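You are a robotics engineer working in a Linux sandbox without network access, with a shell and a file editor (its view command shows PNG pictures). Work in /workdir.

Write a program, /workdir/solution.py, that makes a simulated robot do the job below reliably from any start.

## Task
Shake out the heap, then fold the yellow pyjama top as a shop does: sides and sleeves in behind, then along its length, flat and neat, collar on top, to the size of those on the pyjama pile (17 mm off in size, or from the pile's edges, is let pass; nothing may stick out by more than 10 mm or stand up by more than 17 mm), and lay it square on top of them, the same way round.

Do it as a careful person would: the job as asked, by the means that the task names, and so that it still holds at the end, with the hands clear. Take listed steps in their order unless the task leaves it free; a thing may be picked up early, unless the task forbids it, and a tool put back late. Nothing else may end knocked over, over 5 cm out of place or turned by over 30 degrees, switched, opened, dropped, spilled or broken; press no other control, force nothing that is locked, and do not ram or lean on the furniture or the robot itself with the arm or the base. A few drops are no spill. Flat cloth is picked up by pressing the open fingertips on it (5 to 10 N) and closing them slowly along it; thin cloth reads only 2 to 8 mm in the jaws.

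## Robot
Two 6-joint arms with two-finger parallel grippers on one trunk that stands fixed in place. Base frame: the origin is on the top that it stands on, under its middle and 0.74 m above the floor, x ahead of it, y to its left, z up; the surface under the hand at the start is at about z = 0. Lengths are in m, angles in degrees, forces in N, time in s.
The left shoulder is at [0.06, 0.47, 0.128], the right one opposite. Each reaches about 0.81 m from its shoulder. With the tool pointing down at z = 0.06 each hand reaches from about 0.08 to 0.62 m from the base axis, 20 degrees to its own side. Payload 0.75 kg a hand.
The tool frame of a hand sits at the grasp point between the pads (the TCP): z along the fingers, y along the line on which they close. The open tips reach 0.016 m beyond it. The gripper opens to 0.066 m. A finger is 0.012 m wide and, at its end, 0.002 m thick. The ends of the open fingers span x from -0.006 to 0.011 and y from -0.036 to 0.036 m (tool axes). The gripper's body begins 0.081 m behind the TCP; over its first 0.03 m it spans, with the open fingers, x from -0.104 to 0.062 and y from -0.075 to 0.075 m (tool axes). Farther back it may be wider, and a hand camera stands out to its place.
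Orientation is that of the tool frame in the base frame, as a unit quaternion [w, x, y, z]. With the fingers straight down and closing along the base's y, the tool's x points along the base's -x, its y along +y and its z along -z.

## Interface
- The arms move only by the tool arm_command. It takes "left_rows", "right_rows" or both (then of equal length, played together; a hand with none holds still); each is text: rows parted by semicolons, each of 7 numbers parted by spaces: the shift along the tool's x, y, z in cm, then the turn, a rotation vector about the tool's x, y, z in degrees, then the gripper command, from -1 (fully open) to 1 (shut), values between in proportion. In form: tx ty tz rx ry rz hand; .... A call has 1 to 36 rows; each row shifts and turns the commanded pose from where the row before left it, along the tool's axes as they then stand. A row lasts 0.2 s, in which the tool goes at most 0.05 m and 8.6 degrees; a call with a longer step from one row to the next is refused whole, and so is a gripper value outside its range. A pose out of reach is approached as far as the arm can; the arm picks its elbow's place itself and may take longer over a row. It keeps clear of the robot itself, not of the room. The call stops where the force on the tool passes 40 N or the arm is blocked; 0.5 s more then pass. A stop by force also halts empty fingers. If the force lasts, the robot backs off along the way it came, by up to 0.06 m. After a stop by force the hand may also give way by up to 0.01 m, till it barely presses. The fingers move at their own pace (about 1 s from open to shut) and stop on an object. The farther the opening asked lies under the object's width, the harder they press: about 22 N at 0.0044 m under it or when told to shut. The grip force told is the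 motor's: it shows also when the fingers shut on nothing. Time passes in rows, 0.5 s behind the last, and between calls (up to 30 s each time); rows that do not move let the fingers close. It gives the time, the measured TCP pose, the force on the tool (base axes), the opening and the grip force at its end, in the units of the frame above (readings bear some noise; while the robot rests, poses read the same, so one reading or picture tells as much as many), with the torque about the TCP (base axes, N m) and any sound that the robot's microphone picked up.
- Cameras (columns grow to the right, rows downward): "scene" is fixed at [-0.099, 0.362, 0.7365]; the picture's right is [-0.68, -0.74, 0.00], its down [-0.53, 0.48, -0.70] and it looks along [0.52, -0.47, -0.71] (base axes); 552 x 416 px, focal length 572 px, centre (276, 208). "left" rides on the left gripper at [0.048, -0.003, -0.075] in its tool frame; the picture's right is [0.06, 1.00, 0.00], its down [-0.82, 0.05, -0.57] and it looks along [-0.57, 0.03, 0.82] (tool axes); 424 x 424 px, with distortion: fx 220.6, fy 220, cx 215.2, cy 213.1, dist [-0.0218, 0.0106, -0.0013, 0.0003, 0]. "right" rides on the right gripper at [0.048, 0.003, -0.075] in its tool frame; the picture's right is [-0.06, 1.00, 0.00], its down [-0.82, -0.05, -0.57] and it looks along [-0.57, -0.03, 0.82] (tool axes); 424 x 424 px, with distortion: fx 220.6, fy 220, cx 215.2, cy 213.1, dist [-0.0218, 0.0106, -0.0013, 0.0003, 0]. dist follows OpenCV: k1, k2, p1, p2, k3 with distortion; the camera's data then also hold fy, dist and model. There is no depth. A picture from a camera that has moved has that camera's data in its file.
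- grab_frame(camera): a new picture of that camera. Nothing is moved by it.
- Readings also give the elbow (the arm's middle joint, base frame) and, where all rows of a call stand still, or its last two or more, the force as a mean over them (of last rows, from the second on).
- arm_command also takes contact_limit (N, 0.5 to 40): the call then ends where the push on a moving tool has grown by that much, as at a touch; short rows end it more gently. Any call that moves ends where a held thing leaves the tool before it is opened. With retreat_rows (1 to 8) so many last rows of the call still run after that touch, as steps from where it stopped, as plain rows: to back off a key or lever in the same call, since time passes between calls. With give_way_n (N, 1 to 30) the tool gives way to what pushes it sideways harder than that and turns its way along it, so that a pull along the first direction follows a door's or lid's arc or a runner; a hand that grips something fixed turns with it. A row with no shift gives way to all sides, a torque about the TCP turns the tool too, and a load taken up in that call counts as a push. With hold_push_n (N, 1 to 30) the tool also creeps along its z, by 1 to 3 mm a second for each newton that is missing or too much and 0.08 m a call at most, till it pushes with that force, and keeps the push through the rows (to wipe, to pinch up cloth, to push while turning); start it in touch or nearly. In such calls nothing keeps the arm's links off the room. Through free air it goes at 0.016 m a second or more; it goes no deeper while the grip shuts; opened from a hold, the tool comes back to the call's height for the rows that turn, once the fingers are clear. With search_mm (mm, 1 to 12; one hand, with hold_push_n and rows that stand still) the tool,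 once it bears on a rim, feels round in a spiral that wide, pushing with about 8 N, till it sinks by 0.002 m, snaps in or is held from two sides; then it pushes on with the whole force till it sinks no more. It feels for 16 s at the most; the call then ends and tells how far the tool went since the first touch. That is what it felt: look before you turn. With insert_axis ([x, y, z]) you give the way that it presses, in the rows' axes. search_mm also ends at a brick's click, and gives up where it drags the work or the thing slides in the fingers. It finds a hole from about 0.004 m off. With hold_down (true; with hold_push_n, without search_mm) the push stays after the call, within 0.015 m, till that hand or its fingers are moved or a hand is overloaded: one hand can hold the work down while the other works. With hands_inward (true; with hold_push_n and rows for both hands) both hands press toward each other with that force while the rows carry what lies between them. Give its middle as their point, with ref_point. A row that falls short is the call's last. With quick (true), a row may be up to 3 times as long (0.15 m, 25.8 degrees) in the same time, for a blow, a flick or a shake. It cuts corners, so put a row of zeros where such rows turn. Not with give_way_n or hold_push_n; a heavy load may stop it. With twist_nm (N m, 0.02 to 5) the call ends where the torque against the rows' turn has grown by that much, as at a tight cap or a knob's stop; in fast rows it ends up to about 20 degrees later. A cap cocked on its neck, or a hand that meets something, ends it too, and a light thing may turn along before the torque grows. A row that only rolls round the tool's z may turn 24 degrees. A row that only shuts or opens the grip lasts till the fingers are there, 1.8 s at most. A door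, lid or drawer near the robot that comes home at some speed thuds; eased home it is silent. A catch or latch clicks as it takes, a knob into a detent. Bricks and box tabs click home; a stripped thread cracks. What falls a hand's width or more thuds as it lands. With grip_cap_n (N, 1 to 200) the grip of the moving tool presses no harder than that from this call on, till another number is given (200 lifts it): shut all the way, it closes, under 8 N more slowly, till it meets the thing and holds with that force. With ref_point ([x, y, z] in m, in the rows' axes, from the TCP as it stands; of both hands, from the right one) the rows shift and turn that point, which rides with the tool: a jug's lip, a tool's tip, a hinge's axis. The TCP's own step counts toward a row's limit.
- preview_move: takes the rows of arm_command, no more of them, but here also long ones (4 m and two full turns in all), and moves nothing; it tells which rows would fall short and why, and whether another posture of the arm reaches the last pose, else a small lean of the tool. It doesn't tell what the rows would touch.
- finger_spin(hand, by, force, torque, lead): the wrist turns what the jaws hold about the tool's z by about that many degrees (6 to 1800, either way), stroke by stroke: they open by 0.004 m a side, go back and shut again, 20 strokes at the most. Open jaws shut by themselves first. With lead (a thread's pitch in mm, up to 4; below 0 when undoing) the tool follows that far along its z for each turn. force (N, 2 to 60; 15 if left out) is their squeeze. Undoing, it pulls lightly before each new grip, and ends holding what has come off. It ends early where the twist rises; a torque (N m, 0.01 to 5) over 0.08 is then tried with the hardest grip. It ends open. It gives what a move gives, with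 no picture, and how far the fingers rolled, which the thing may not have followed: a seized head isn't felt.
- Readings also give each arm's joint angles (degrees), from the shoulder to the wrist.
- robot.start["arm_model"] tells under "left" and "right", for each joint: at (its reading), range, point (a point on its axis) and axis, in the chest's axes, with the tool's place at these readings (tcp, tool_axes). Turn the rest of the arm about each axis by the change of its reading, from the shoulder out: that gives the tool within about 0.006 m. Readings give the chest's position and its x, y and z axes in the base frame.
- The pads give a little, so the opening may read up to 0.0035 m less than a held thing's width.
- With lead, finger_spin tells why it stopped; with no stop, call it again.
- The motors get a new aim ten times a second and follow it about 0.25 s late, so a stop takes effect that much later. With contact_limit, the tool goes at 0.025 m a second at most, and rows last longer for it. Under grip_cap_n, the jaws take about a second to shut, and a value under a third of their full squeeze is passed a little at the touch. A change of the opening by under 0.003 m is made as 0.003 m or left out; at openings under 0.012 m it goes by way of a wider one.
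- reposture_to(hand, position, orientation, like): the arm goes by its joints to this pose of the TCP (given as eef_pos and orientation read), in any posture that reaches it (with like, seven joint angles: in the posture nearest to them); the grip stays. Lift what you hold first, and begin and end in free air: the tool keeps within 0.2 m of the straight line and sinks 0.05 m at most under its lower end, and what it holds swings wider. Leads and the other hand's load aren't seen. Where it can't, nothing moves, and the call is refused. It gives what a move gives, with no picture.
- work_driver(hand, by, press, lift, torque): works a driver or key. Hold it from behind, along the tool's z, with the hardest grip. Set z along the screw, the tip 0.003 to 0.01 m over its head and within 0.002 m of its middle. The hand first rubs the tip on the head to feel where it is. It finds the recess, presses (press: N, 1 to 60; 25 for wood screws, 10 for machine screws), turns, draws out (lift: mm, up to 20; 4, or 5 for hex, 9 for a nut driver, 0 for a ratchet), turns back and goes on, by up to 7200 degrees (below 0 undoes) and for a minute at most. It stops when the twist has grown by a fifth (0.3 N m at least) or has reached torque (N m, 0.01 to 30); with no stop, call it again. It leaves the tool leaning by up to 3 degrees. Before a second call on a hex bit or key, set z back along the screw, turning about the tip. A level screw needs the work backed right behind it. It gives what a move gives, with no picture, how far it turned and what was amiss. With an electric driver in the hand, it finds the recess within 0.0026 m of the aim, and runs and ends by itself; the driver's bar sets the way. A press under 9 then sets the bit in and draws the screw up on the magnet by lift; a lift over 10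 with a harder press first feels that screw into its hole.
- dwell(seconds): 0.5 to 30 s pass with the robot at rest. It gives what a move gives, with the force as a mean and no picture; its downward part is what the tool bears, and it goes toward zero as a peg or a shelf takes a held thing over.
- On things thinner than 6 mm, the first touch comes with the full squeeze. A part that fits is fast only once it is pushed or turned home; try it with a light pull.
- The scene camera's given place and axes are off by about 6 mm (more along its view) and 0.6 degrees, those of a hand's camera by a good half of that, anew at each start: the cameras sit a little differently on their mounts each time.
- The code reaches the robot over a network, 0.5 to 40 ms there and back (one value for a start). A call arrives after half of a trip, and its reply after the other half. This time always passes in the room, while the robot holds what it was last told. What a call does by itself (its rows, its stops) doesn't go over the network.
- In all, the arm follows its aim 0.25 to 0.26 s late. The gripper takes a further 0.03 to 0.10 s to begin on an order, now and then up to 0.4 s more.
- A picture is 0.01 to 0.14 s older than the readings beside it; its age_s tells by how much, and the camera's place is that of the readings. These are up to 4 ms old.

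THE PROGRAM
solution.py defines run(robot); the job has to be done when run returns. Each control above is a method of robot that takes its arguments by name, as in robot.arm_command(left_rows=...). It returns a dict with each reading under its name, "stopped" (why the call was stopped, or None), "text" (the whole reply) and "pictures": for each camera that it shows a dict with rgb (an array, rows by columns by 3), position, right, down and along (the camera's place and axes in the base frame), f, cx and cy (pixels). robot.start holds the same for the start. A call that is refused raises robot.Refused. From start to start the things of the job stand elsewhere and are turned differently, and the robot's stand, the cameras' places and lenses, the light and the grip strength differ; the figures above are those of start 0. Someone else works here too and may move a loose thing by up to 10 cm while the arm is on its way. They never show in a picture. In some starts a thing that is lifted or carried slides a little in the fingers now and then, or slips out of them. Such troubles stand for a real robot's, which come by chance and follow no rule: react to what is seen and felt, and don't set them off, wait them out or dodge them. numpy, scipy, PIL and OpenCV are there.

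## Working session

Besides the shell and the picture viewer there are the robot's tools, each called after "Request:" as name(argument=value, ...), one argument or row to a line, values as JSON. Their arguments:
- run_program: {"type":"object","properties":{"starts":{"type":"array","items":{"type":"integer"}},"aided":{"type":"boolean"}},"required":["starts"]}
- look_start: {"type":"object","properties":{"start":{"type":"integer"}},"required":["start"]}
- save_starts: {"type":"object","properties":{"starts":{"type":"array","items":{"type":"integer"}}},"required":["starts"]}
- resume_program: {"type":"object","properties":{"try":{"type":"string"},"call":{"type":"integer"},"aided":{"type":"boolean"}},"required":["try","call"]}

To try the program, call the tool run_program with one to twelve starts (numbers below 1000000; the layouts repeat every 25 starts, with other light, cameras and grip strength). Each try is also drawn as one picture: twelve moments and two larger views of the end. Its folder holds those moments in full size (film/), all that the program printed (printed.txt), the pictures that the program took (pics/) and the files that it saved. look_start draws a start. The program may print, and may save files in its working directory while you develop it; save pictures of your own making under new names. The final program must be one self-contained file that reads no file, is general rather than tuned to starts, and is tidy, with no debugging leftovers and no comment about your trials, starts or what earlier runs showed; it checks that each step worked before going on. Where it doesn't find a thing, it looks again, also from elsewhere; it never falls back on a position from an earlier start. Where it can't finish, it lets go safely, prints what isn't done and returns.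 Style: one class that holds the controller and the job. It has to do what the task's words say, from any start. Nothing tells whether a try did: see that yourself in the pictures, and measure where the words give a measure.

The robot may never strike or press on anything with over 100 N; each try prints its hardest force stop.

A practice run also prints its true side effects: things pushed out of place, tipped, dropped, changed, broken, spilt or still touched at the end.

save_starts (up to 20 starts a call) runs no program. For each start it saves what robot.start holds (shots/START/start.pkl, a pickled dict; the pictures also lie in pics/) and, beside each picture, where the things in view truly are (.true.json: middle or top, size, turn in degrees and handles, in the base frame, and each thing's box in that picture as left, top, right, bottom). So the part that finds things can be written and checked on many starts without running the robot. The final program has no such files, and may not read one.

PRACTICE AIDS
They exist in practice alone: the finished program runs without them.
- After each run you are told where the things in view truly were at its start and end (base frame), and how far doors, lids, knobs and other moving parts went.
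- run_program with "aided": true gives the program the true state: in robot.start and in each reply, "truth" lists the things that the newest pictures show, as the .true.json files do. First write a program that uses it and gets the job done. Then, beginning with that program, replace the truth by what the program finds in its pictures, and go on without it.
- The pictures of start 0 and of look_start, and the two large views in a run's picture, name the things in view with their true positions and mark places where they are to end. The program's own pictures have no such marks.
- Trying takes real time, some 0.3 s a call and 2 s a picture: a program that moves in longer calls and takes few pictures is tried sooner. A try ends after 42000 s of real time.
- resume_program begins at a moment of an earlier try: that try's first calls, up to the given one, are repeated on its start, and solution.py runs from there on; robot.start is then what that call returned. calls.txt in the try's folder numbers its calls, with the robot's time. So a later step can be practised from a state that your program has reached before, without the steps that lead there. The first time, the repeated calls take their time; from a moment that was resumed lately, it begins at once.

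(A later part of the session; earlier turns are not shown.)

Request:
run_program(
  starts=[0,1,2,3,4,5,6,7,8,9,11,20],
  aided=true,
)

```text
start 0: the program ran to its end; ended at 432 s after 304 calls; force stops 0; side effects: none; picture: runs/016_start0/film.png
truly, at the start (base frame, m): yellow pyjama top middle [0.288, 0.057, 0.032], its own corners (two of the hem, then the upper outer ends) [[0.209, 0.053, 0.001], [0.281, 0.062, 0.001], [0.337, -0.041, 0.001], [0.233, 0.134, 0.001]], the middle of its top edge [0.372, 0.035, 0.005], 20% lying open; folded pyjama top middle [0.374, -0.37, 0.031], turned -88.0 degrees; folded pyjama top middle [0.384, -0.365, 0.01], turned -91.0 degrees
truly, at the end (base frame, m): yellow pyjama top middle [0.333, -0.413, 0.05], its own corners (two of the hem, then the upper outer ends) [[0.46, -0.327, 0.059], [0.462, -0.428, 0.057], [0.296, -0.414, 0.072], [0.165, -0.358, 0.008]], the middle of its top edge [0.353, -0.488, 0.088], 38% lying open; folded pyjama top middle [0.382, -0.386, 0.031], turned -91.0 degrees; folded pyjama top middle [0.393, -0.385, 0.01], turned -91.0 degrees
0 real 2535

start 1: the program ran to its end; ended at 338 s after 232 calls; force stops 0; side effects: pj top is still touched; picture: runs/016_start1/film.png
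truly, at the start (base frame, m): yellow pyjama top middle [0.288, 0.057, 0.032], its own corners (two of the hem, then the upper outer ends) [[0.209, 0.053, 0.001], [0.281, 0.062, 0.001], [0.337, -0.041, 0.001], [0.233, 0.134, 0.001]], the middle of its top edge [0.372, 0.035, 0.005], 20% lying open; folded pyjama top middle [0.317, -0.428, 0.031], turned -75.0 degrees; folded pyjama top middle [0.326, -0.415, 0.01], turned -77.0 degrees
truly, at the end (base frame, m): yellow pyjama top middle [0.355, 0.062, 0.008], its own corners (two of the hem, then the upper outer ends) [[0.56, 0.106, 0.017], [0.544, 0.042, 0.017], [0.263, 0.106, 0.014], [0.253, 0.027, 0.022]], the middle of its top edge [0.158, 0.055, 0.002], 54% lying open
failed the right hand cannot reach [ 0.58 -0.03  0.01]
1 real 1766

start 2: the program ran to its end; ended at 434 s after 305 calls; force stops 0; side effects: none; picture: runs/016_start2/film.png
truly, at the start (base frame, m): yellow pyjama top middle [0.282, 0.039, 0.032], its own corners (two of the hem, then the upper outer ends) [[0.361, 0.044, 0.001], [0.289, 0.035, 0.001], [0.233, 0.137, 0.001], [0.337, -0.038, 0.001]], the middle of its top edge [0.198, 0.061, 0.005], 20% lying open; folded pyjama top middle [0.385, -0.43, 0.031], turned -69.0 degrees; folded pyjama top middle [0.393, -0.422, 0.01], turned -71.0 degrees
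truly, at the end (base frame, m): yellow pyjama top middle [0.331, -0.435, 0.056], its own corners (two of the hem, then the upper outer ends) [[0.448, -0.373, 0.067], [0.449, -0.451, 0.055], [0.306, -0.428, 0.057], [0.323, -0.49, 0.061]], the middle of its top edge [0.336, -0.353, 0.071], 30% lying open; folded pyjama top middle [0.392, -0.445, 0.031], turned -73.0 degrees; folded pyjama top middle [0.401, -0.436, 0.01], turned -74.0 degrees
2 real 2756

start 3: the program ran to its end; ended at 453 s after 308 calls; force stops 0; side effects: pj top is still touched; picture: runs/016_start3/film.png
truly, at the start (base frame, m): yellow pyjama top middle [0.288, 0.057, 0.032], its own corners (two of the hem, then the upper outer ends) [[0.209, 0.053, 0.001], [0.281, 0.062, 0.001], [0.337, -0.041, 0.001], [0.233, 0.134, 0.001]], the middle of its top edge [0.372, 0.035, 0.005], 20% lying open; folded pyjama top middle [0.266, -0.358, 0.031], turned -59.0 degrees; folded pyjama top middle [0.271, -0.353, 0.01], turned -61.0 degrees
truly, at the end (base frame, m): yellow pyjama top middle [0.217, -0.349, 0.05], its own corners (two of the hem, then the upper outer ends) [[0.304, -0.328, 0.059], [0.356, -0.377, 0.059], [0.194, -0.308, 0.076], [0.228, -0.374, 0.076]], the middle of its top edge [0.204, -0.275, 0.003], 27% lying open; folded pyjama top middle [0.279, -0.373, 0.031], turned -62.0 degrees; folded pyjama top middle [0.283, -0.368, 0.01], turned -61.0 degrees
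3 real 2543

start 4: the program ran to its end; ended at 467 s after 314 calls; force stops 0; side effects: none; picture: runs/016_start4/film.png
truly, at the start (base frame, m): yellow pyjama top middle [0.288, 0.057, 0.032], its own corners (two of the hem, then the upper outer ends) [[0.209, 0.053, 0.001], [0.281, 0.062, 0.001], [0.337, -0.041, 0.001], [0.233, 0.134, 0.001]], the middle of its top edge [0.372, 0.035, 0.005], 20% lying open; folded pyjama top middle [0.457, -0.412, 0.031], turned -117.0 degrees; folded pyjama top middle [0.466, -0.408, 0.01], turned -119.0 degrees
truly, at the end (base frame, m): yellow pyjama top middle [0.427, -0.351, 0.035], its own corners (two of the hem, then the upper outer ends) [[0.535, -0.417, 0.058], [0.484, -0.514, 0.066], [0.415, -0.28, 0.014], [0.364, -0.283, 0.018]], the middle of its top edge [0.402, -0.198, 0.002], 43% lying open; folded pyjama top middle [0.463, -0.432, 0.031], turned -114.0 degrees; folded pyjama top middle [0.472, -0.429, 0.01], turned -115.0 degrees
4 real 2805

start 5: the program ran to its end; ended at 410 s after 284 calls; force stops 0; side effects: none; picture: runs/016_start5/film.png
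truly, at the start (base frame, m): yellow pyjama top middle [0.282, 0.039, 0.032], its own corners (two of the hem, then the upper outer ends) [[0.361, 0.043, 0.001], [0.289, 0.034, 0.001], [0.233, 0.137, 0.001], [0.337, -0.038, 0.001]], the middle of its top edge [0.198, 0.061, 0.005], 20% lying open; folded pyjama top middle [0.359, -0.411, 0.031], turned -77.0 degrees; folded pyjama top middle [0.369, -0.399, 0.01], turned -80.0 degrees
truly, at the end (base frame, m): yellow pyjama top middle [0.335, -0.408, 0.047], its own corners (two of the hem, then the upper outer ends) [[0.301, -0.317, 0.009], [0.36, -0.361, 0.05], [0.401, -0.457, 0.049], [0.384, -0.384, 0.053]], the middle of its top edge [0.477, -0.392, 0.042], 37% lying open; folded pyjama top middle [0.366, -0.421, 0.031], turned -80.0 degrees; folded pyjama top middle [0.376, -0.411, 0.01], turned -80.0 degrees
5 real 2343

start 6: the program ran to its end; ended at 408 s after 290 calls; force stops 0; side effects: none; picture: runs/016_start6/film.png
truly, at the start (base frame, m): yellow pyjama top middle [0.288, 0.057, 0.032], its own corners (two of the hem, then the upper outer ends) [[0.209, 0.053, 0.001], [0.281, 0.062, 0.001], [0.337, -0.041, 0.001], [0.233, 0.134, 0.001]], the middle of its top edge [0.372, 0.035, 0.005], 20% lying open; folded pyjama top middle [0.373, -0.425, 0.031], turned -90.0 degrees; folded pyjama top middle [0.383, -0.422, 0.01], turned -92.0 degrees
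truly, at the end (base frame, m): yellow pyjama top middle [0.36, -0.44, 0.054], its own corners (two of the hem, then the upper outer ends) [[0.468, -0.399, 0.057], [0.456, -0.491, 0.062], [0.363, -0.413, 0.056], [0.351, -0.475, 0.047]], the middle of its top edge [0.452, -0.432, 0.047], 29% lying open; folded pyjama top middle [0.38, -0.441, 0.031], turned -93.0 degrees; folded pyjama top middle [0.392, -0.442, 0.01], turned -94.0 degrees
6 real 2424

start 7: the program ran to its end; ended at 434 s after 315 calls; force stops 0; side effects: none; picture: runs/016_start7/film.png
truly, at the start (base frame, m): yellow pyjama top middle [0.288, 0.057, 0.032], its own corners (two of the hem, then the upper outer ends) [[0.209, 0.053, 0.001], [0.281, 0.062, 0.001], [0.337, -0.041, 0.001], [0.233, 0.134, 0.001]], the middle of its top edge [0.372, 0.035, 0.005], 20% lying open; folded pyjama top middle [0.347, -0.354, 0.031], turned -61.0 degrees; folded pyjama top middle [0.353, -0.349, 0.01], turned -64.0 degrees
truly, at the end (base frame, m): yellow pyjama top middle [0.36, -0.372, 0.053], its own corners (two of the hem, then the upper outer ends) [[0.404, -0.297, 0.063], [0.467, -0.389, 0.054], [0.326, -0.349, 0.068], [0.257, -0.293, 0.001]], the middle of its top edge [0.41, -0.4, 0.089], 28% lying open; folded pyjama top middle [0.393, -0.346, 0.031], turned -54.0 degrees; folded pyjama top middle [0.394, -0.346, 0.01], turned -54.0 degrees
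7 real 2512

start 8: the program ran to its end; ended at 431 s after 305 calls; force stops 0; side effects: none; picture: runs/016_start8/film.png
truly, at the start (base frame, m): yellow pyjama top middle [0.282, 0.039, 0.032], its own corners (two of the hem, then the upper outer ends) [[0.361, 0.043, 0.001], [0.289, 0.034, 0.001], [0.233, 0.137, 0.001], [0.337, -0.038, 0.001]], the middle of its top edge [0.198, 0.061, 0.005], 20% lying open; folded pyjama top middle [0.44, -0.411, 0.031], turned -89.0 degrees; folded pyjama top middle [0.45, -0.408, 0.01], turned -92.0 degrees
truly, at the end (base frame, m): yellow pyjama top middle [0.38, -0.39, 0.045], its own corners (two of the hem, then the upper outer ends) [[0.508, -0.381, 0.054], [0.479, -0.491, 0.064], [0.261, -0.356, 0.004], [0.387, -0.436, 0.072]], the middle of its top edge [0.399, -0.297, 0.044], 40% lying open; folded pyjama top middle [0.455, -0.416, 0.01], turned -92.0 degrees
8 real 2613

start 9: the program ran to its end; ended at 408 s after 290 calls; force stops 3, the hardest at 48 N; side effects: none; picture: runs/016_start9/film.png
truly, at the start (base frame, m): yellow pyjama top middle [0.282, 0.039, 0.032], its own corners (two of the hem, then the upper outer ends) [[0.361, 0.043, 0.001], [0.289, 0.034, 0.001], [0.233, 0.137, 0.001], [0.337, -0.038, 0.001]], the middle of its top edge [0.198, 0.061, 0.005], 20% lying open; folded pyjama top middle [0.285, -0.353, 0.031], turned -92.0 degrees; folded pyjama top middle [0.295, -0.352, 0.01], turned -95.0 degrees
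truly, at the end (base frame, m): yellow pyjama top middle [0.266, -0.354, 0.058], its own corners (two of the hem, then the upper outer ends) [[0.353, -0.322, 0.059], [0.35, -0.424, 0.046], [0.26, -0.323, 0.064], [0.277, -0.373, 0.047]], the middle of its top edge [0.358, -0.372, 0.045], 27% lying open; folded pyjama top middle [0.289, -0.366, 0.031], turned -93.0 degrees; folded pyjama top middle [0.3, -0.367, 0.01], turned -94.0 degrees
9 real 2551

start 11: the program ran to its end; ended at 451 s after 313 calls; force stops 0; side effects: none; picture: runs/016_start11/film.png
truly, at the start (base frame, m): yellow pyjama top middle [0.282, 0.039, 0.032], its own corners (two of the hem, then the upper outer ends) [[0.361, 0.044, 0.001], [0.289, 0.035, 0.001], [0.233, 0.137, 0.001], [0.337, -0.038, 0.001]], the middle of its top edge [0.198, 0.061, 0.005], 20% lying open; folded pyjama top middle [0.462, -0.45, 0.031], turned -87.0 degrees; folded pyjama top middle [0.473, -0.445, 0.01], turned -90.0 degrees
truly, at the end (base frame, m): yellow pyjama top middle [0.417, -0.434, 0.058], its own corners (two of the hem, then the upper outer ends) [[0.541, -0.409, 0.054], [0.499, -0.518, 0.054], [0.366, -0.467, 0.065], [0.439, -0.484, 0.048]], the middle of its top edge [0.444, -0.36, 0.083], 31% lying open; folded pyjama top middle [0.47, -0.467, 0.031], turned -89.0 degrees; folded pyjama top middle [0.481, -0.461, 0.01], turned -91.0 degrees
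11 real 2579

start 20: the program ran to its end; ended at 410 s after 294 calls; force stops 0; side effects: none; picture: runs/016_start20/film.png
truly, at the start (base frame, m): yellow pyjama top middle [0.282, 0.039, 0.032], its own corners (two of the hem, then the upper outer ends) [[0.361, 0.043, 0.001], [0.289, 0.034, 0.001], [0.233, 0.137, 0.001], [0.337, -0.038, 0.001]], the middle of its top edge [0.198, 0.061, 0.005], 20% lying open; folded pyjama top middle [0.455, -0.344, 0.031], turned -118.0 degrees; folded pyjama top middle [0.464, -0.34, 0.01], turned -121.0 degrees
truly, at the end (base frame, m): yellow pyjama top middle [0.418, -0.295, 0.046], its own corners (two of the hem, then the upper outer ends) [[0.514, -0.311, 0.087], [0.413, -0.457, 0.036], [0.312, -0.164, 0.004], [0.414, -0.337, 0.065]], the middle of its top edge [0.512, -0.272, 0.044], 38% lying open; folded pyjama top middle [0.45, -0.368, 0.031], turned -120.0 degrees; folded pyjama top middle [0.461, -0.357, 0.01], turned -121.0 degrees
20 real 2388
```

```bash
cd /workdir; for s in 0 1 2 3 4 5 6 7 8 9 11 20; do echo "== $s"; grep -hE "PINCH pack|LIFT" runs/016_start$s/log.txt | sed -E 's/^\[[^]]*\] //' | cut -c1-130; done; python3 dev/mv.py 016 pack all 6 1
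```

```text
== 0
PINCH pack left (0.032, 0.05, 1, 4, 7) 0 0.0035
PINCH pack right (0.032, 0.05, 1, 4, 7) 0 0.0048
LIFT 0.21530244709761304 [0.138, 0.036, 0.002] [[0.159, 0.12, 0.059], [0.166, -0.017, 0.065], [0.25, 0.078, 0.006], [0.232, 0.011,
PINCH pack left (0.05, 0.064, 1, 6, 8) 0 0.0066
PINCH pack right (0.05, 0.064, 1, 6, 8) 0 0.007
LIFT 0.21530244709761304 [0.163, 0.022, 0.035] [[0.176, 0.118, 0.069], [0.181, -0.022, 0.063], [0.251, 0.073, 0.007], [0.236, 0.00
== 1
== 2
PINCH pack left (0.044, 0.062, 1, 5, 7) 0 0.0065
PINCH pack right (0.044, 0.062, 1, 5, 7) 0 0.0048
LIFT 0.2078796591441176 [0.161, 0.018, 0.025] [[0.191, 0.085, 0.077], [0.191, -0.025, 0.054], [0.268, 0.055, 0.015], [0.28, -0.011
PINCH pack left (0.05, 0.064, 1, 6, 8) 0 0.0077
PINCH pack right (0.05, 0.064, 1, 6, 8) 0 0.0026
LIFT 0.2078796591441176 [0.177, 0.041, 0.035] [[0.188, 0.084, 0.077], [0.2, -0.023, 0.063], [0.272, 0.056, 0.015], [0.279, -0.011,
== 3
PINCH pack left (0.03, 0.052, 1, 7, 7) 0 0.003
PINCH pack right (0.03, 0.052, 1, 7, 7) 0 0.003
LIFT 0.21550647693879743 [0.156, 0.08, 0.033] [[0.189, 0.09, 0.051], [0.166, 0.018, 0.043], [0.253, 0.098, 0.014], [0.249, 0.029, 
== 4
PINCH pack left (0.03, 0.052, 1, 7, 7) 0 0.0035
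PINCH pack right (0.03, 0.052, 1, 7, 7) 0 0.0
PINCH pack right (0.03, 0.052, 1, 7, 7) 0.004 0.0038
LIFT 0.21716999758611188 [0.145, 0.052, 0.002] [[0.166, 0.084, 0.05], [0.163, -0.039, 0.038], [0.236, 0.052, 0.013], [0.232, 0.003
PINCH pack left (0.05, 0.064, 1, 6, 8) 0 0.007
PINCH pack right (0.05, 0.064, 1, 6, 8) 0 0.0063
LIFT 0.21716999758611188 [0.148, 0.051, 0.002] [[0.188, 0.097, 0.053], [0.203, -0.032, 0.049], [0.238, 0.051, 0.013], [0.234, 0.00
== 5
PINCH pack left (0.044, 0.062, 1, 5, 7) 0 0.0011
PINCH pack left (0.044, 0.062, 1, 5, 7) 0.004 0.003
PINCH pack right (0.044, 0.062, 1, 5, 7) 0 0.0038
LIFT 0.3030095350974057 [0.2, 0.043, 0.077] [[0.546, 0.077, 0.006], [0.551, 0.008, 0.015], [0.257, 0.036, 0.01], [0.254, 0.018, 0.
== 6
PINCH pack left (0.044, 0.062, 1, 5, 7) 0 0.007
PINCH pack right (0.044, 0.062, 1, 5, 7) 0 0.0066
LIFT 0.21038395454246217 [0.194, 0.035, 0.068] [[0.192, 0.075, 0.077], [0.203, -0.027, 0.063], [0.246, 0.05, 0.02], [0.261, -0.008
== 7
PINCH pack left (0.044, 0.062, 1, 5, 7) 0 0.0046
PINCH pack right (0.044, 0.062, 1, 5, 7) 0 0.004
LIFT 0.20941715574949232 [0.166, 0.021, 0.037] [[0.182, 0.075, 0.064], [0.213, -0.045, 0.044], [0.256, 0.082, 0.008], [0.248, 0.00
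== 8
PINCH pack left (0.032, 0.05, 1, 4, 7) 0 0.0027
PINCH pack right (0.032, 0.05, 1, 4, 7) 0 0.0035
LIFT 0.20213465183754187 [0.159, 0.068, 0.002] [[0.205, 0.105, 0.066], [0.195, -0.012, 0.041], [0.296, -0.008, 0.013], [0.278, 0.0
PINCH pack left (0.05, 0.064, 1, 6, 8) 0 0.0039
PINCH pack right (0.05, 0.064, 1, 6, 8) 0 0.0047
LIFT 0.20213465183754187 [0.184, 0.081, 0.035] [[0.215, 0.111, 0.089], [0.219, -0.007, 0.052], [0.296, -0.008, 0.013], [0.28, 0.04
== 9
PINCH pack left (0.032, 0.05, 1, 4, 7) 0 0.0023
PINCH pack right (0.032, 0.05, 1, 4, 7) 0 0.0027
LIFT 0.21423867435827187 [0.151, 0.046, 0.024] [[0.167, 0.111, 0.061], [0.194, -0.01, 0.058], [0.256, 0.086, 0.006], [0.232, 0.036
PINCH pack left (0.05, 0.064, 1, 6, 8) 0 0.0029
PINCH pack right (0.05, 0.064, 1, 6, 8) 0 0.0061
LIFT 0.21423867435827187 [0.182, 0.044, 0.071] [[0.18, 0.115, 0.078], [0.204, -0.01, 0.064], [0.258, 0.089, 0.007], [0.239, 0.038,
== 11
PINCH pack left (0.032, 0.05, 1, 4, 7) 0 0.0027
PINCH pack right (0.032, 0.05, 1, 4, 7) 0 0.0024
LIFT 0.20167698219523345 [0.151, 0.08, 0.004] [[0.201, 0.123, 0.067], [0.189, 0.019, 0.031], [0.271, 0.044, 0.011], [0.233, 0.047,
PINCH pack left (0.05, 0.064, 1, 6, 8) 0 0.0078
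PINCH pack right (0.05, 0.064, 1, 6, 8) 0 0.0036
LIFT 0.20167698219523345 [0.184, 0.11, 0.031] [[0.214, 0.138, 0.081], [0.2, 0.011, 0.049], [0.271, 0.049, 0.011], [0.238, 0.053, 0
== 20
PINCH pack left (0.03, 0.052, 1, 7, 7) 0 0.0035
PINCH pack right (0.03, 0.052, 1, 7, 7) 0 0.0014
PINCH pack right (0.03, 0.052, 1, 7, 7) 0.004 0.002
LIFT 0.203757621708079 [0.183, 0.073, 0.038] [[0.203, 0.092, 0.053], [0.196, -0.006, 0.024], [0.299, -0.032, 0.019], [0.242, 0.036
```

View /workdir/pics/v.png

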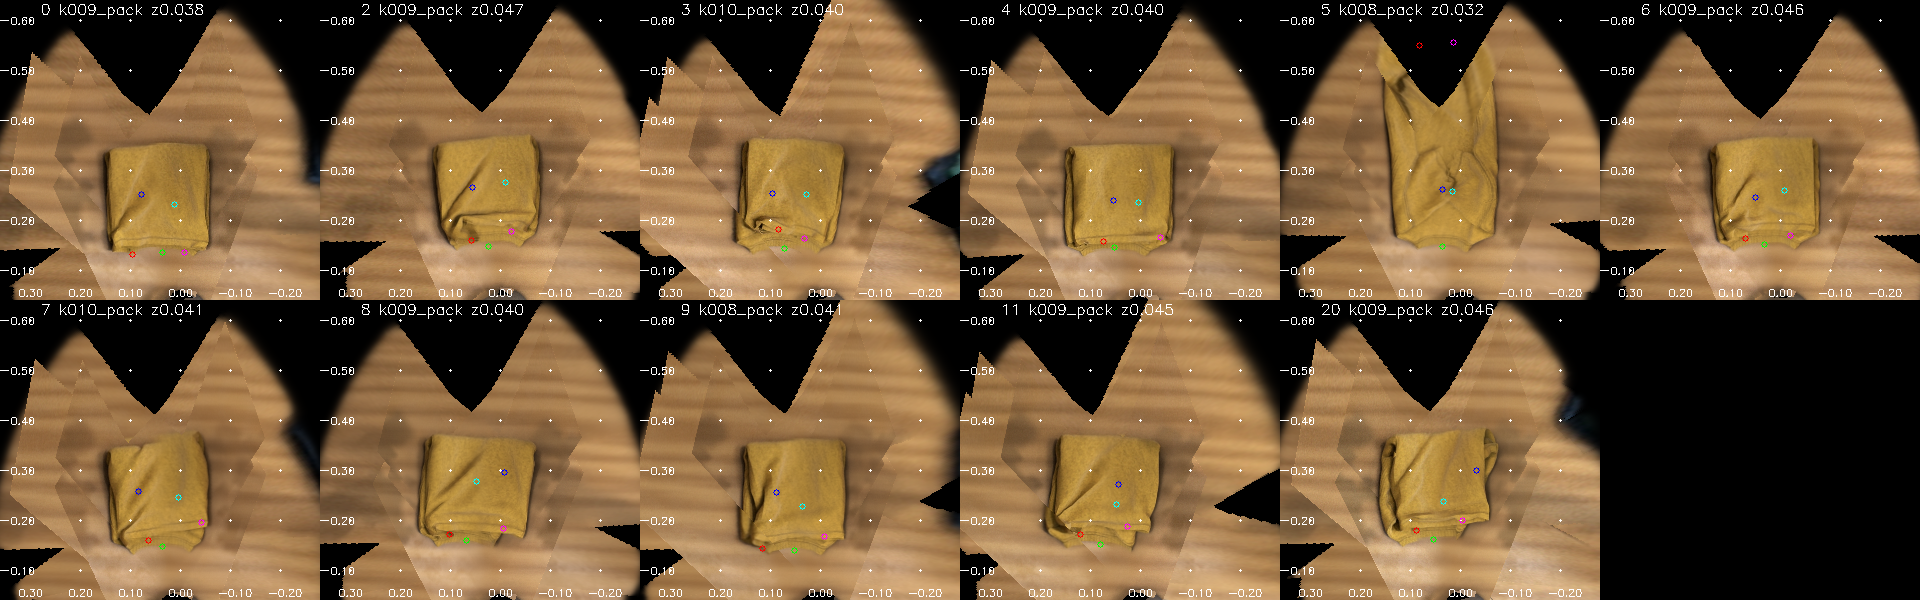

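```bash
cd /workdir; cat dev/mv.py dev/gv.py; python3 dev/mv.py 016 laid all 6 2 0.15,0.6,-0.36,0.0
```

```text
"""mv.py run tags [starts] [cols] [up]: mosaics of surveys"""
exec(open('/workdir/dev/tl.py').read())
def load_keep(f):
    d=vw.load(f)
    for p in d['pics']: place(p,d['errors'])
    return d
def mos(f,box=(0.04,0.64,-0.28,0.36),up=1.4,h=0.004,mark=True):
    h={"laid":0.06,"final":0.06,"pile":0.04,"pack":0.02,"strip":0.012}.get(os.path.basename(f)[5:-4],h)
    d=load_keep(f); im=mosaic([p for p in d['pics'] if p['camera']!='scene'],h,up,box,power=5); t=d['truth']
    im=vw.grid(im,*box,CELL/up,0.1)
    if t and mark:
        for p,c in zip(t['own_corners']+[t['neck']],[(255,0,0),(255,0,255),(0,0,255),(0,255,255),(0,255,0)]): cv2.circle(im,px(p,box,up),3,c,1)
    cv2.putText(im,f.split('/')[-2].split('start')[1]+' '+os.path.basename(f)[:-4]+(' z%.3f'%t['top_z'] if t else ''),(40,14),0,0.5,(255,255,255),1)
    return im
def files(run,tags,starts=None):
    ds=sorted(glob.glob(f'/workdir/runs/{run}_start*'),key=lambda d:int(d.split('start')[1]))
    return [f for d in ds if not starts or d.split('start')[1] in starts for f in sorted(glob.glob(d+'/k*.pkl')) if os.path.basename(f)[5:-4] in tags]
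if __name__=='__main__':
    a=sys.argv; starts=a[3].split(',') if len(a)>3 and a[3]!='all' else None
    box=eval(a[6]) if len(a)>6 else (0.04,0.64,-0.28,0.36)
    vw.sheet([mos(f,box,up=float(a[5]) if len(a)>5 else 1.4) for f in files(a[1],a[2].split(','),starts)],int(a[4]) if len(a)>4 else 4,'/workdir/pics/v.png')
"""gv.py run tags starts cams cols scale: raw pictures"""
exec(open('/workdir/dev/mv.py').read().split("if __name__")[0])
a=sys.argv; ims=[]
for f in files(a[1],a[2].split(','),None if a[3]=='all' else a[3].split(',')):
    for p in vw.load(f)['pics']:
        if p['camera'][0] in a[4]:
            im=p['rgb']; im=np.clip(im*min(1.8,200/np.percentile(im,97)),0,255).astype('u1')
            if p['down'][2]>0.3 or (p['camera']!='scene' and p['down'][2]>-0.3): im=im[::-1,::-1]
            im=cv2.resize(im,None,fx=float(a[6]),fy=float(a[6]),interpolation=cv2.INTER_AREA)
            cv2.putText(im,f.split('/')[-2].split('start')[1]+' '+os.path.basename(f)[1:-4]+' '+p['camera'][0],(3,14),0,0.45,(255,255,255),1); ims.append(im)
vw.sheet(ims,int(a[5]),'/workdir/pics/v.png')
```

View /workdir/pics/v.png

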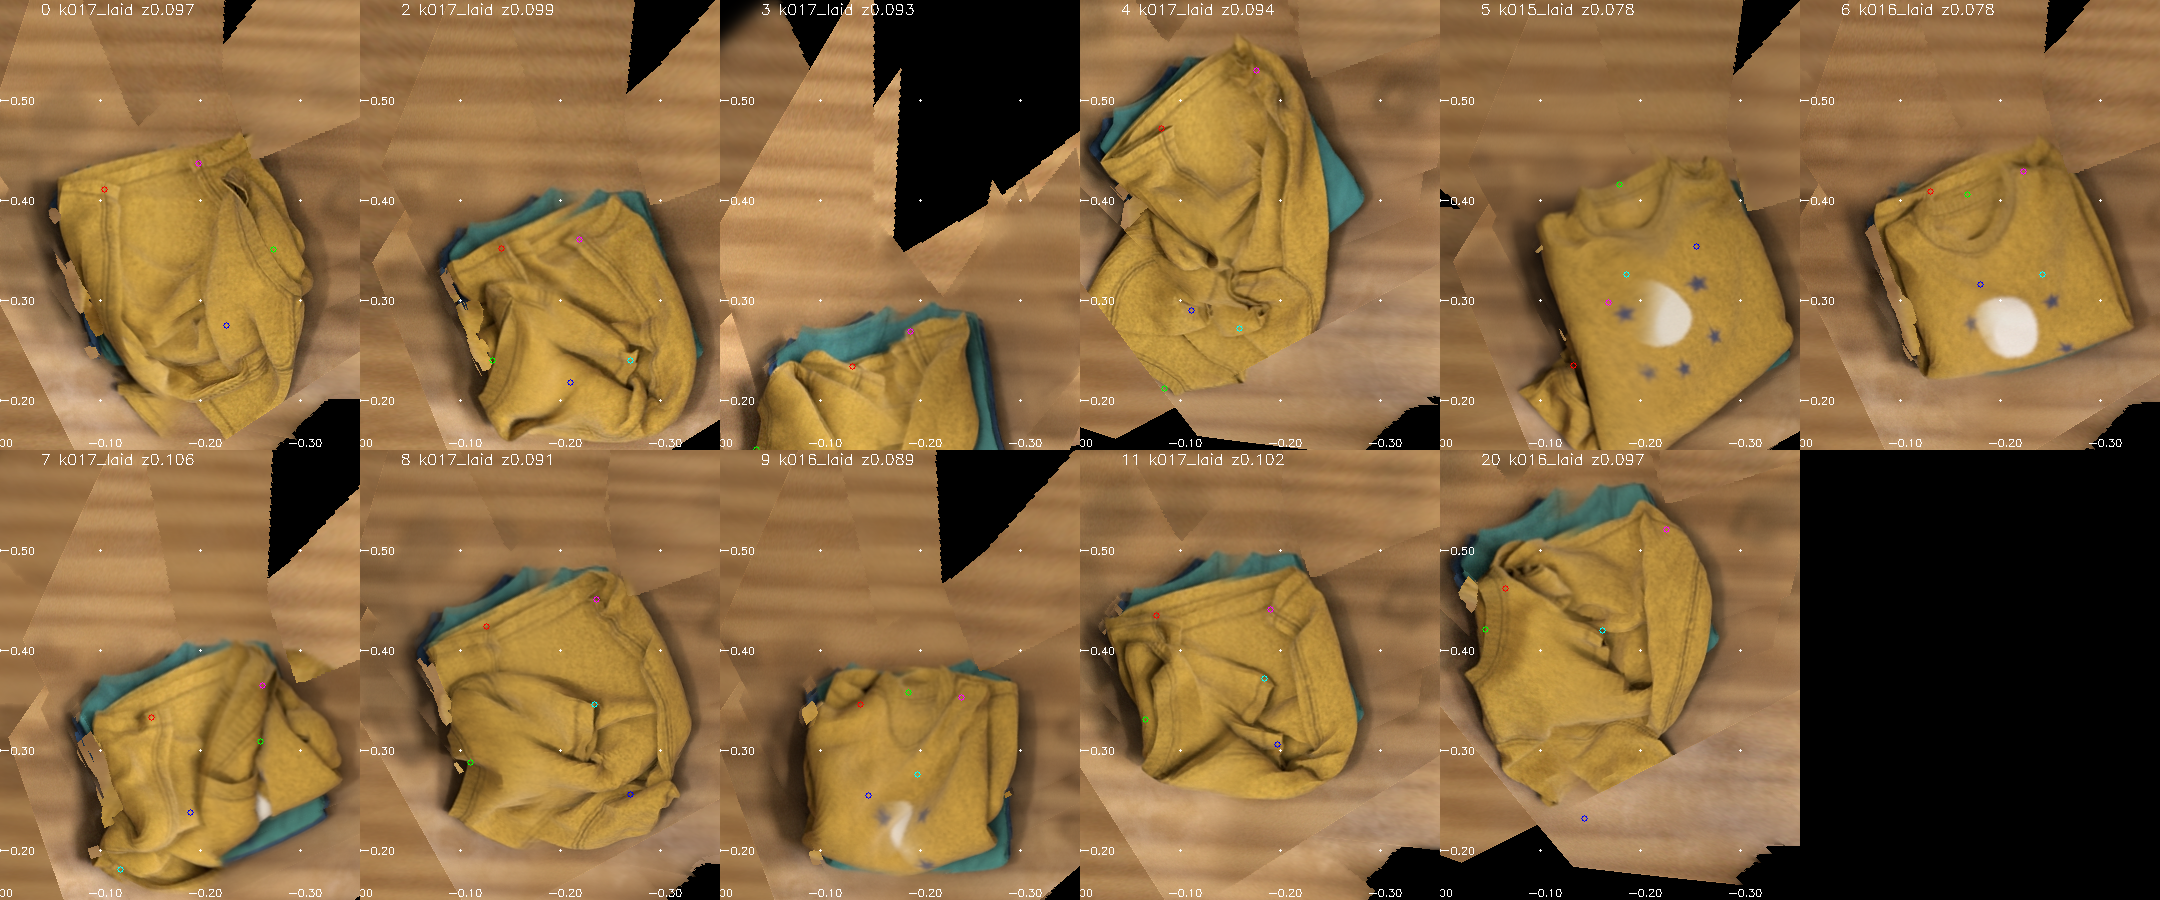

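```bash
cd /workdir; for s in 0 2 4 6 7 9; do echo "== $s"; grep -hB2 -E "PINCH pack" runs/016_start$s/log.txt | grep -v "^--" | sed -E 's/^\[[^]]*\] +//; s/, .insert_axis.: \[[^]]*\]//' | grep -v PINCH | cut -c1-130 | head -4; done;  grep -hB2 -E "PINCH (length)" runs/016_start5/log.txt | cut -c1-200;  grep -hA5 -E "PINCH length right" runs/016_start5/log.txt | cut -c1-220; python3 dev/gv.py 016 g_pack_lift,g_pack_up,g_pack_over 0,2,5,6,7,9 s 5 0.7
```

```text
== 0
3  l [0.143 0.119 0.008] e[ 0. -3.  5.] F[-0.4, 1.4, 11.2] g0.0499 
13 {'hold_push_n': 7} l [0.166 0.122 0.01 ] e[-3. -1.  6.] F[-2.8, 3.7, 8.9] g0.0035 
3  r [ 0.149 -0.035  0.011] e[1. 3. 8.] F[-0.9, -1.9, 11.8] g0.0497 
13 {'hold_push_n': 7} r [ 0.17  -0.036  0.013] e[-3.  1. 10.] F[-2.8, -4.2, 9.8] g0.0048 
== 2
3  l [0.164 0.092 0.009] e[-1. -2.  6.] F[-1.6, -0.3, 8.5] g0.0615 
13 {'hold_push_n': 7} l [0.193 0.096 0.01 ] e[-3. -1.  7.] F[-3.2, 2.2, 9.9] g0.0065 
3  r [ 0.183 -0.066  0.004] e[ 1. -0.  1.] F[1.1, 1.2, 2.7] g0.0619 
13 {'hold_push_n': 7} r [ 0.209 -0.061  0.003] e[-3.  1. -0.] F[-1.8, -1.7, 8.0] g0.0048 
== 4
3  l [0.14  0.109 0.011] e[-0. -4.  7.] F[-0.4, 2.4, 13.1] g0.0519 
13 {'hold_push_n': 7} l [0.164 0.114 0.012] e[-3. -1.  9.] F[-3.3, 0.5, 8.4] g0.0035 
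3  r [ 0.141 -0.031  0.006] e[-1. -2.  3.] F[-2.1, -8.4, 10.6] g0.0521 
13 {'hold_push_n': 7} r [ 0.164 -0.023  0.009] e[-3.  1.  6.] F[-2.3, -3.6, 10.2] g0.0 
== 6
3  l [0.167 0.105 0.007] e[ 0. -0.  4.] F[-1.2, 9.6, 24.3] g0.062 
13 {'hold_push_n': 7} l [0.194 0.105 0.009] e[-3. -2.  6.] F[-3.2, 1.0, 7.8] g0.007 
3  r [ 0.176 -0.056  0.005] e[ 2. -1.  2.] F[0.8, 1.0, 2.5] g0.0618 
13 {'hold_push_n': 7} r [ 0.201 -0.052  0.004] e[-3.  1.  1.] F[-2.2, -1.3, 9.2] g0.0066 
== 7
3  l [0.157 0.097 0.017] e[ 2. -7. 14.] F[-1.1, 4.4, 21.1] g0.0617 
13 {'hold_push_n': 7} l [0.184 0.107 0.017] e[-2. -0. 14.] F[-2.2, 2.3, 8.3] g0.0046 
3  r [ 0.168 -0.027  0.012] e[1. 5. 9.] F[-1.4, -2.4, 14.2] g0.0619 
13 {'hold_push_n': 7} r [ 0.195 -0.026  0.016] e[-3.  3. 13.] F[-2.6, -2.5, 8.9] g0.004 
== 9
3  l [0.155 0.121 0.01 ] e[ 1. -3.  7.] F[-1.2, 2.3, 14.2] g0.05 
13 {'hold_push_n': 7} l [0.174 0.124 0.01 ] e[-5.  1.  7.] F[-2.2, 1.8, 8.0] g0.0023 
3  r [ 0.159 -0.017  0.017] e[ 3.  2. 13.] F[-1.9, -15.4, 26.4] g0.0502 
13 {'hold_push_n': 7} r [ 0.182 -0.018  0.017] e[ 1.  1. 14.] F[-2.8, -3.3, 9.3] g0.0027 
[277.7 1516 #189]    3  l [0.577 0.122 0.019] e[ 2.  2. 16.] F[-4.5, 5.3, 20.6] g0.0376 
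[285.6 1601 #190]    13 {'hold_push_n': 7, 'insert_axis': [0.4216, 0.0698, 0.9041]} l [0.558 0.121 0.019] e[ 2.  2. 16.] F[3.7, -0.5, 7.0] g0.0034 
[285.6 1601 #190] PINCH length left (0.026, 0.04, 1, 4, 7) 0 0.0034
[286.8 1613 #191]    3  r [ 0.586 -0.035  0.02 ] e[ 5. -0. 17.] F[2.8, -2.9, 18.8] g0.0395 
[290.1 1649 #192]    13 {'hold_push_n': 7, 'insert_axis': [0.6615, -0.0461, 0.7485]} r [ 0.564 -0.033  0.021] e[ 3. -1. 18.] F[7.0, 4.1, 9.2] g0.0 
[290.1 1649 #192] PINCH length right (0.026, 0.04, 1, 4, 7) 0 0.0
--
[293.4 1680 #194]    3  r [ 0.573 -0.038  0.02 ] e[-3.  1. 17.] F[-8.9, -6.2, 13.0] g0.0388 
[296.6 1712 #195]    13 {'hold_push_n': 7, 'insert_axis': [0.6412, -0.0698, 0.7642]} r [ 0.568 -0.045  0.019] e[ 11. -10.  16.] F[13.2, 3.7, 8.5] g0.0 
[296.6 1712 #195] PINCH length right (0.026, 0.04, 1, 4, 7) 0.004 0.0
--
[299.8 1736 #197]    3  r [ 0.575 -0.033  0.02 ] e[ 1. -3. 17.] F[-10.3, -9.4, 15.7] g0.0384 
[307.8 1805 #198]    13 {'hold_push_n': 7, 'insert_axis': [0.6412, -0.0698, 0.7642]} r [ 0.566 -0.037  0.019] e[ 12. -10.  16.] F[8.8, 0.3, 8.5] g0.0057 
[307.8 1805 #198] PINCH length right (0.026, 0.04, 1, 4, 7) 0.008 0.0057
[290.1 1649 #192] PINCH length right (0.026, 0.04, 1, 4, 7) 0 0.0
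[292.3 1668 #193]    2  r [ 0.559 -0.039  0.024] e[ -2.  -6. -11.] F[-5.7, -3.3, -0.5] g0.0201 
[293.4 1680 #194]    3  r [ 0.573 -0.038  0.02 ] e[-3.  1. 17.] F[-8.9, -6.2, 13.0] g0.0388 
[296.6 1712 #195]    13 {'hold_push_n': 7, 'insert_axis': [0.6412, -0.0698, 0.7642]} r [ 0.568 -0.045  0.019] e[ 11. -10.  16.] F[13.2, 3.7, 8.5] g0.0 
[296.6 1712 #195] PINCH length right (0.026, 0.04, 1, 4, 7) 0.004 0.0
[298.7 1727 #196]    2  r [ 0.561 -0.044  0.02 ] e[  4.  -8. -14.] F[2.0, 0.2, 4.6] g0.0205 
[299.8 1736 #197]    3  r [ 0.575 -0.033  0.02 ] e[ 1. -3. 17.] F[-10.3, -9.4, 15.7] g0.0384 
[307.8 1805 #198]    13 {'hold_push_n': 7, 'insert_axis': [0.6412, -0.0698, 0.7642]} r [ 0.566 -0.037  0.019] e[ 12. -10.  16.] F[8.8, 0.3, 8.5] g0.0057 
[307.8 1805 #198] PINCH length right (0.026, 0.04, 1, 4, 7) 0.008 0.0057
[309.7 1821 #199]    17  l [0.515 0.12  0.076] e[0. 0. 0.] F[-1.0, 0.0, -0.5] g0.0034 r [ 0.513 -0.033  0.066] e[0. 0. 0.] F[-2.0, -2.2, -1.1] g0.0 stopped in row 4 (right hand): the held thing left the tool; the command
[311.9 1829 #200]    6  l [0.505 0.12  0.19 ] e[ 0.  1. -6.] F[-3.0, 1.1, -1.5] g0.0304 r [ 0.504 -0.035  0.166] e[  1.  -2. -20.] F[-1.0, -0.5, -2.2] g0.03 
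[314.0 1830 #201]    8  r [ 0.195 -0.086  0.173] e[ 4.  3. -5.] F[1.3, 3.6, 1.3] g0.0661 
[314.7 1830 #202]   settle right [ 4.  3. -5.] [-0.  1. -8.] None
[316.8 1832 #203]    8  l [0.192 0.148 0.177] e[ 1. -3. -1.] F[1.7, -2.0, 1.9] g0.0661 
```

View /workdir/pics/v.png

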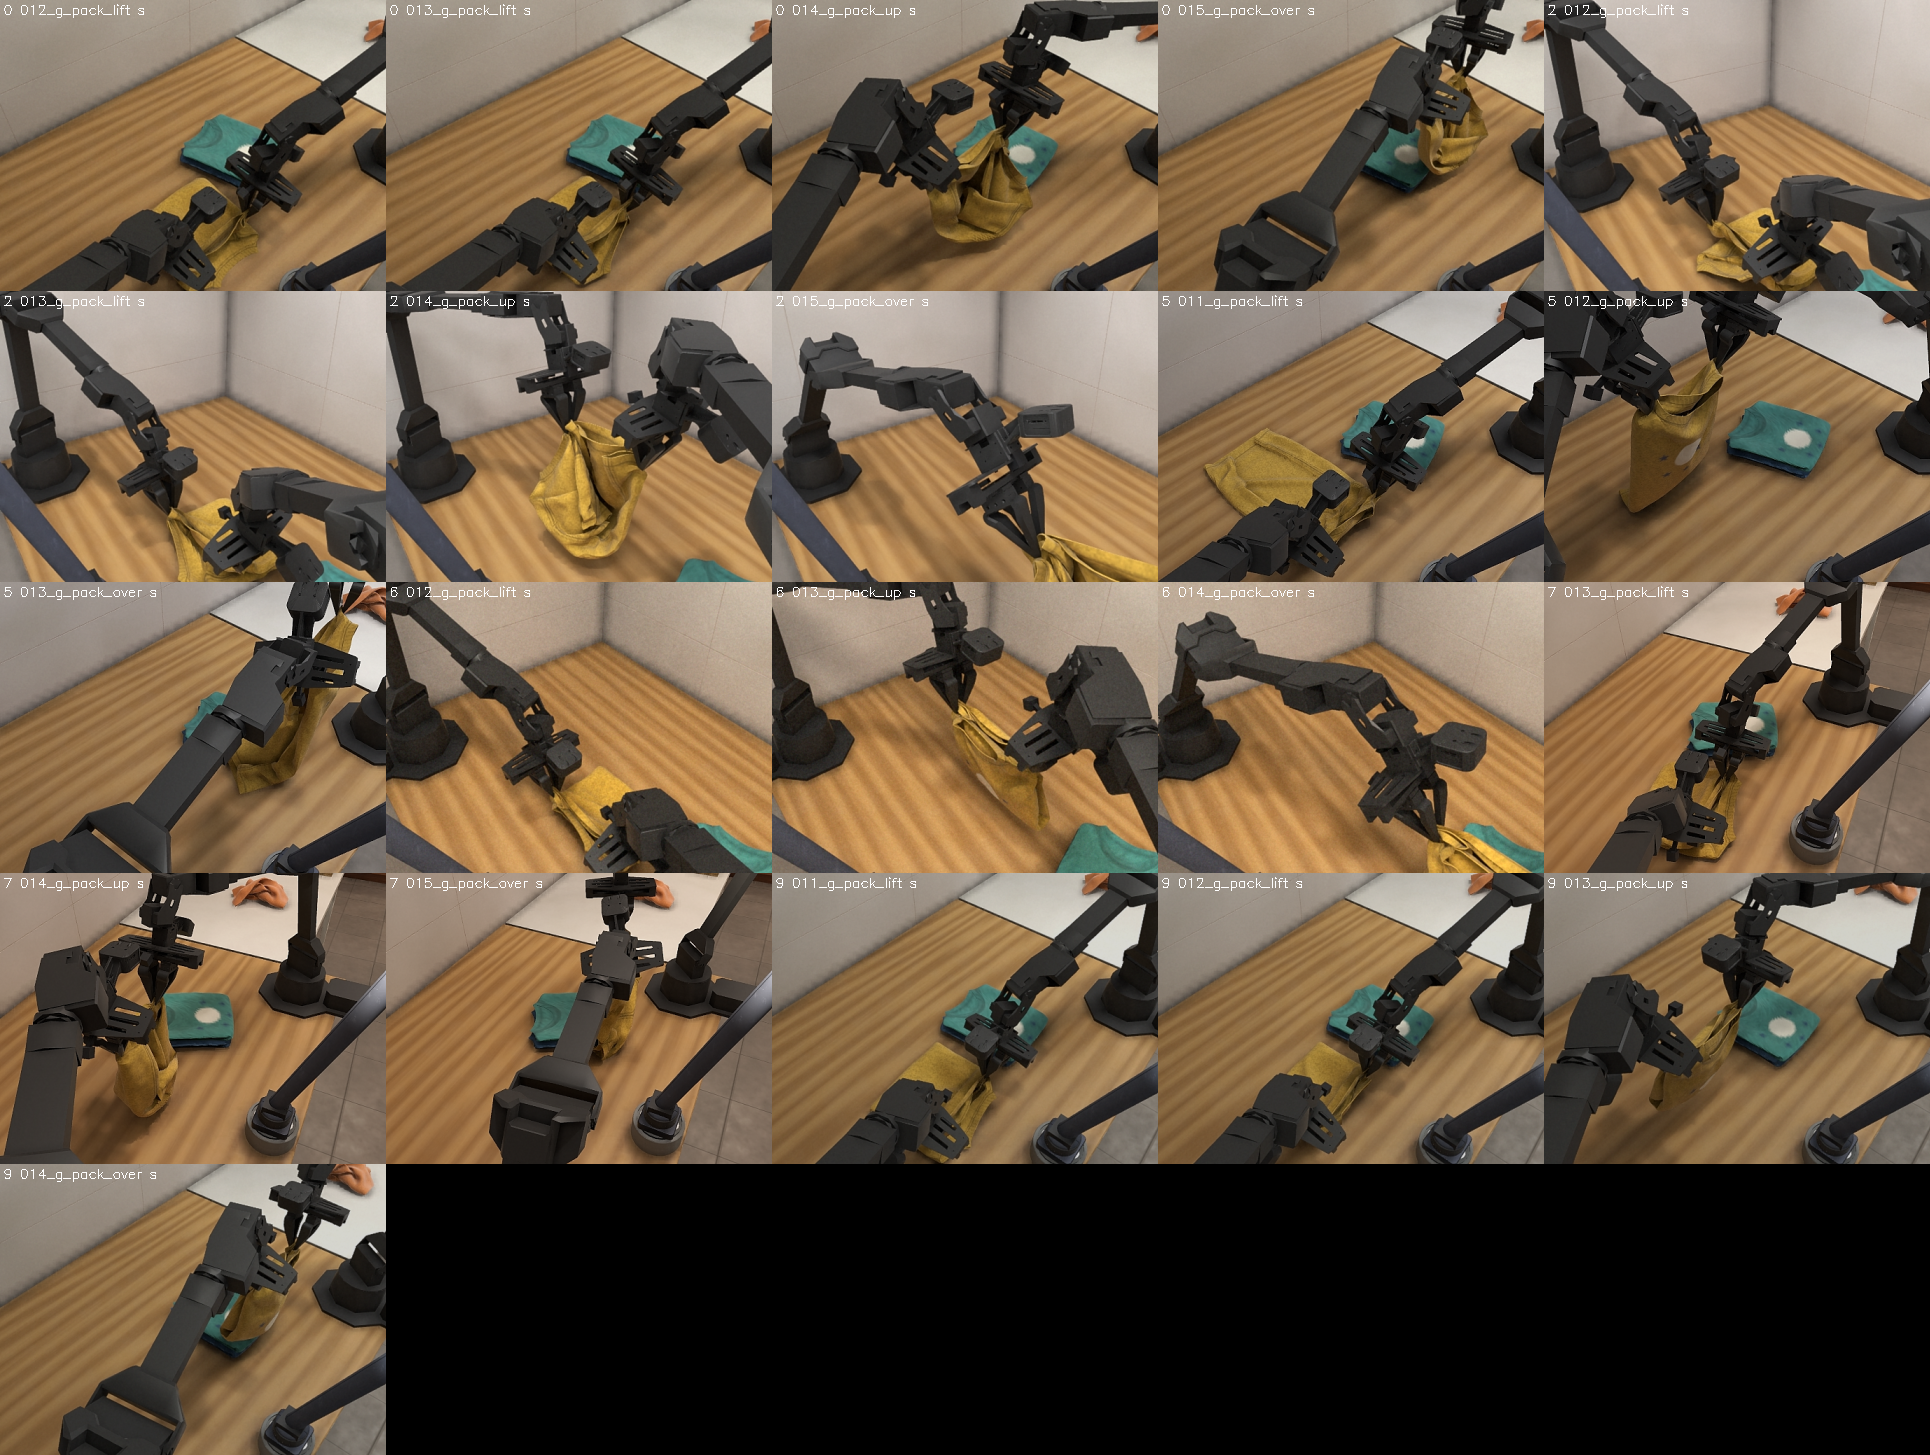

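```bash
cd /workdir; python3 dev/mv.py 016 sides,strip all 8 1 0.08,0.62,-0.2,0.3; for s in 0 1 2 3 4 5 6 7 8 9 11 20; do echo -n "$s "; grep -hE "\] top " runs/016_start$s/log.txt | sed -E "s/.*'sleeves': \(([0-9.]{1,5})[0-9]*, ([0-9.]{1,5}).*/\1,\2/" | tr '\n' ' '; grep -hE "\] (strip|pack) " runs/016_start$s/log.txt | sed -E "s/.*'width': ([0-9.]{1,5}).*/w\1/" | tr '\n' ' '; head -1 runs/016_start$s/log.txt | sed -E "s/.*'stroke/stroke/; s/'pack.*//; s/'pull.*'hem/hem/"; done
```

```text
0 0.249,0.224 0.187,0.244 0.239,0.246 0.245,0.232 w0.204 w0.201 stroke': 0.009, 'first': 0.025, 'rise': 0.068, hem': (0.026, 0.04, 1, 4, 7), 'arch': 0.135, 
1 0.258,0.223 0.216,0.245 0.253,0.247 0.190,0.199 0.258,0.249 w0.194 stroke': 0.011, 'first': 0.025, 'rise': 0.068, hem': (0.028, 0.048, 1, 8, 7), 'arch': 0.135, 
2 0.198,0.247 0.188,0.207 0.193,0.232 0.250,0.240 w0.196 w0.202 stroke': 0.009, 'first': 0.025, 'rise': 0.068, hem': (0.028, 0.048, 1, 8, 7), 'arch': 0.135, 
3 0.233,0.236 0.235,0.196 0.242,0.243 0.207,0.229 0.248,0.235 w0.191 w0.197 stroke': 0.009, 'first': 0.025, 'rise': 0.08, hem': (0.026, 0.04, 1, 4, 7), 'arch': 0.11, 
4 0.243,0.224 0.185,0.190 0.236,0.206 0.227,0.243 w0.203 w0.211 stroke': 0.011, 'first': 0.04, 'rise': 0.068, hem': (0.028, 0.048, 1, 8, 7), 'arch': 0.11, 
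5 0.211,0.254 0.178,0.199 0.235,0.235 w0.208 w0.210 stroke': 0.011, 'first': 0.025, 'rise': 0.08, hem': (0.026, 0.04, 1, 4, 7), 'arch': 0.135, 
6 0.248,0.224 0.194,0.248 0.249,0.244 0.235,0.243 w0.202 w0.208 stroke': 0.009, 'first': 0.04, 'rise': 0.068, hem': (0.026, 0.04, 1, 4, 7), 'arch': 0.135, 
7 0.246,0.204 0.188,0.246 0.233,0.248 0.193,0.222 0.247,0.251 w0.195 w0.193 stroke': 0.011, 'first': 0.04, 'rise': 0.08, hem': (0.028, 0.048, 1, 8, 7), 'arch': 0.135, 
8 0.223,0.246 0.203,0.193 0.202,0.236 0.197,0.232 w0.214 w0.212 stroke': 0.009, 'first': 0.025, 'rise': 0.08, hem': (0.028, 0.048, 1, 8, 7), 'arch': 0.11, 
9 0.189,0.242 0.176,0.219 0.239,0.230 w0.196 w0.198 stroke': 0.011, 'first': 0.04, 'rise': 0.068, hem': (0.026, 0.04, 1, 4, 7), 'arch': 0.11, 
11 0.216,0.242 0.191,0.195 0.186,0.187 0.205,0.244 w0.197 w0.206 stroke': 0.009, 'first': 0.04, 'rise': 0.08, hem': (0.028, 0.048, 1, 8, 7), 'arch': 0.135, 
20 0.220,0.239 0.193,0.214 0.200,0.231 0.191,0.226 w0.204 w0.210 stroke': 0.011, 'first': 0.04, 'rise': 0.08, hem': (0.026, 0.04, 1, 4, 7), 'arch': 0.135, 
```

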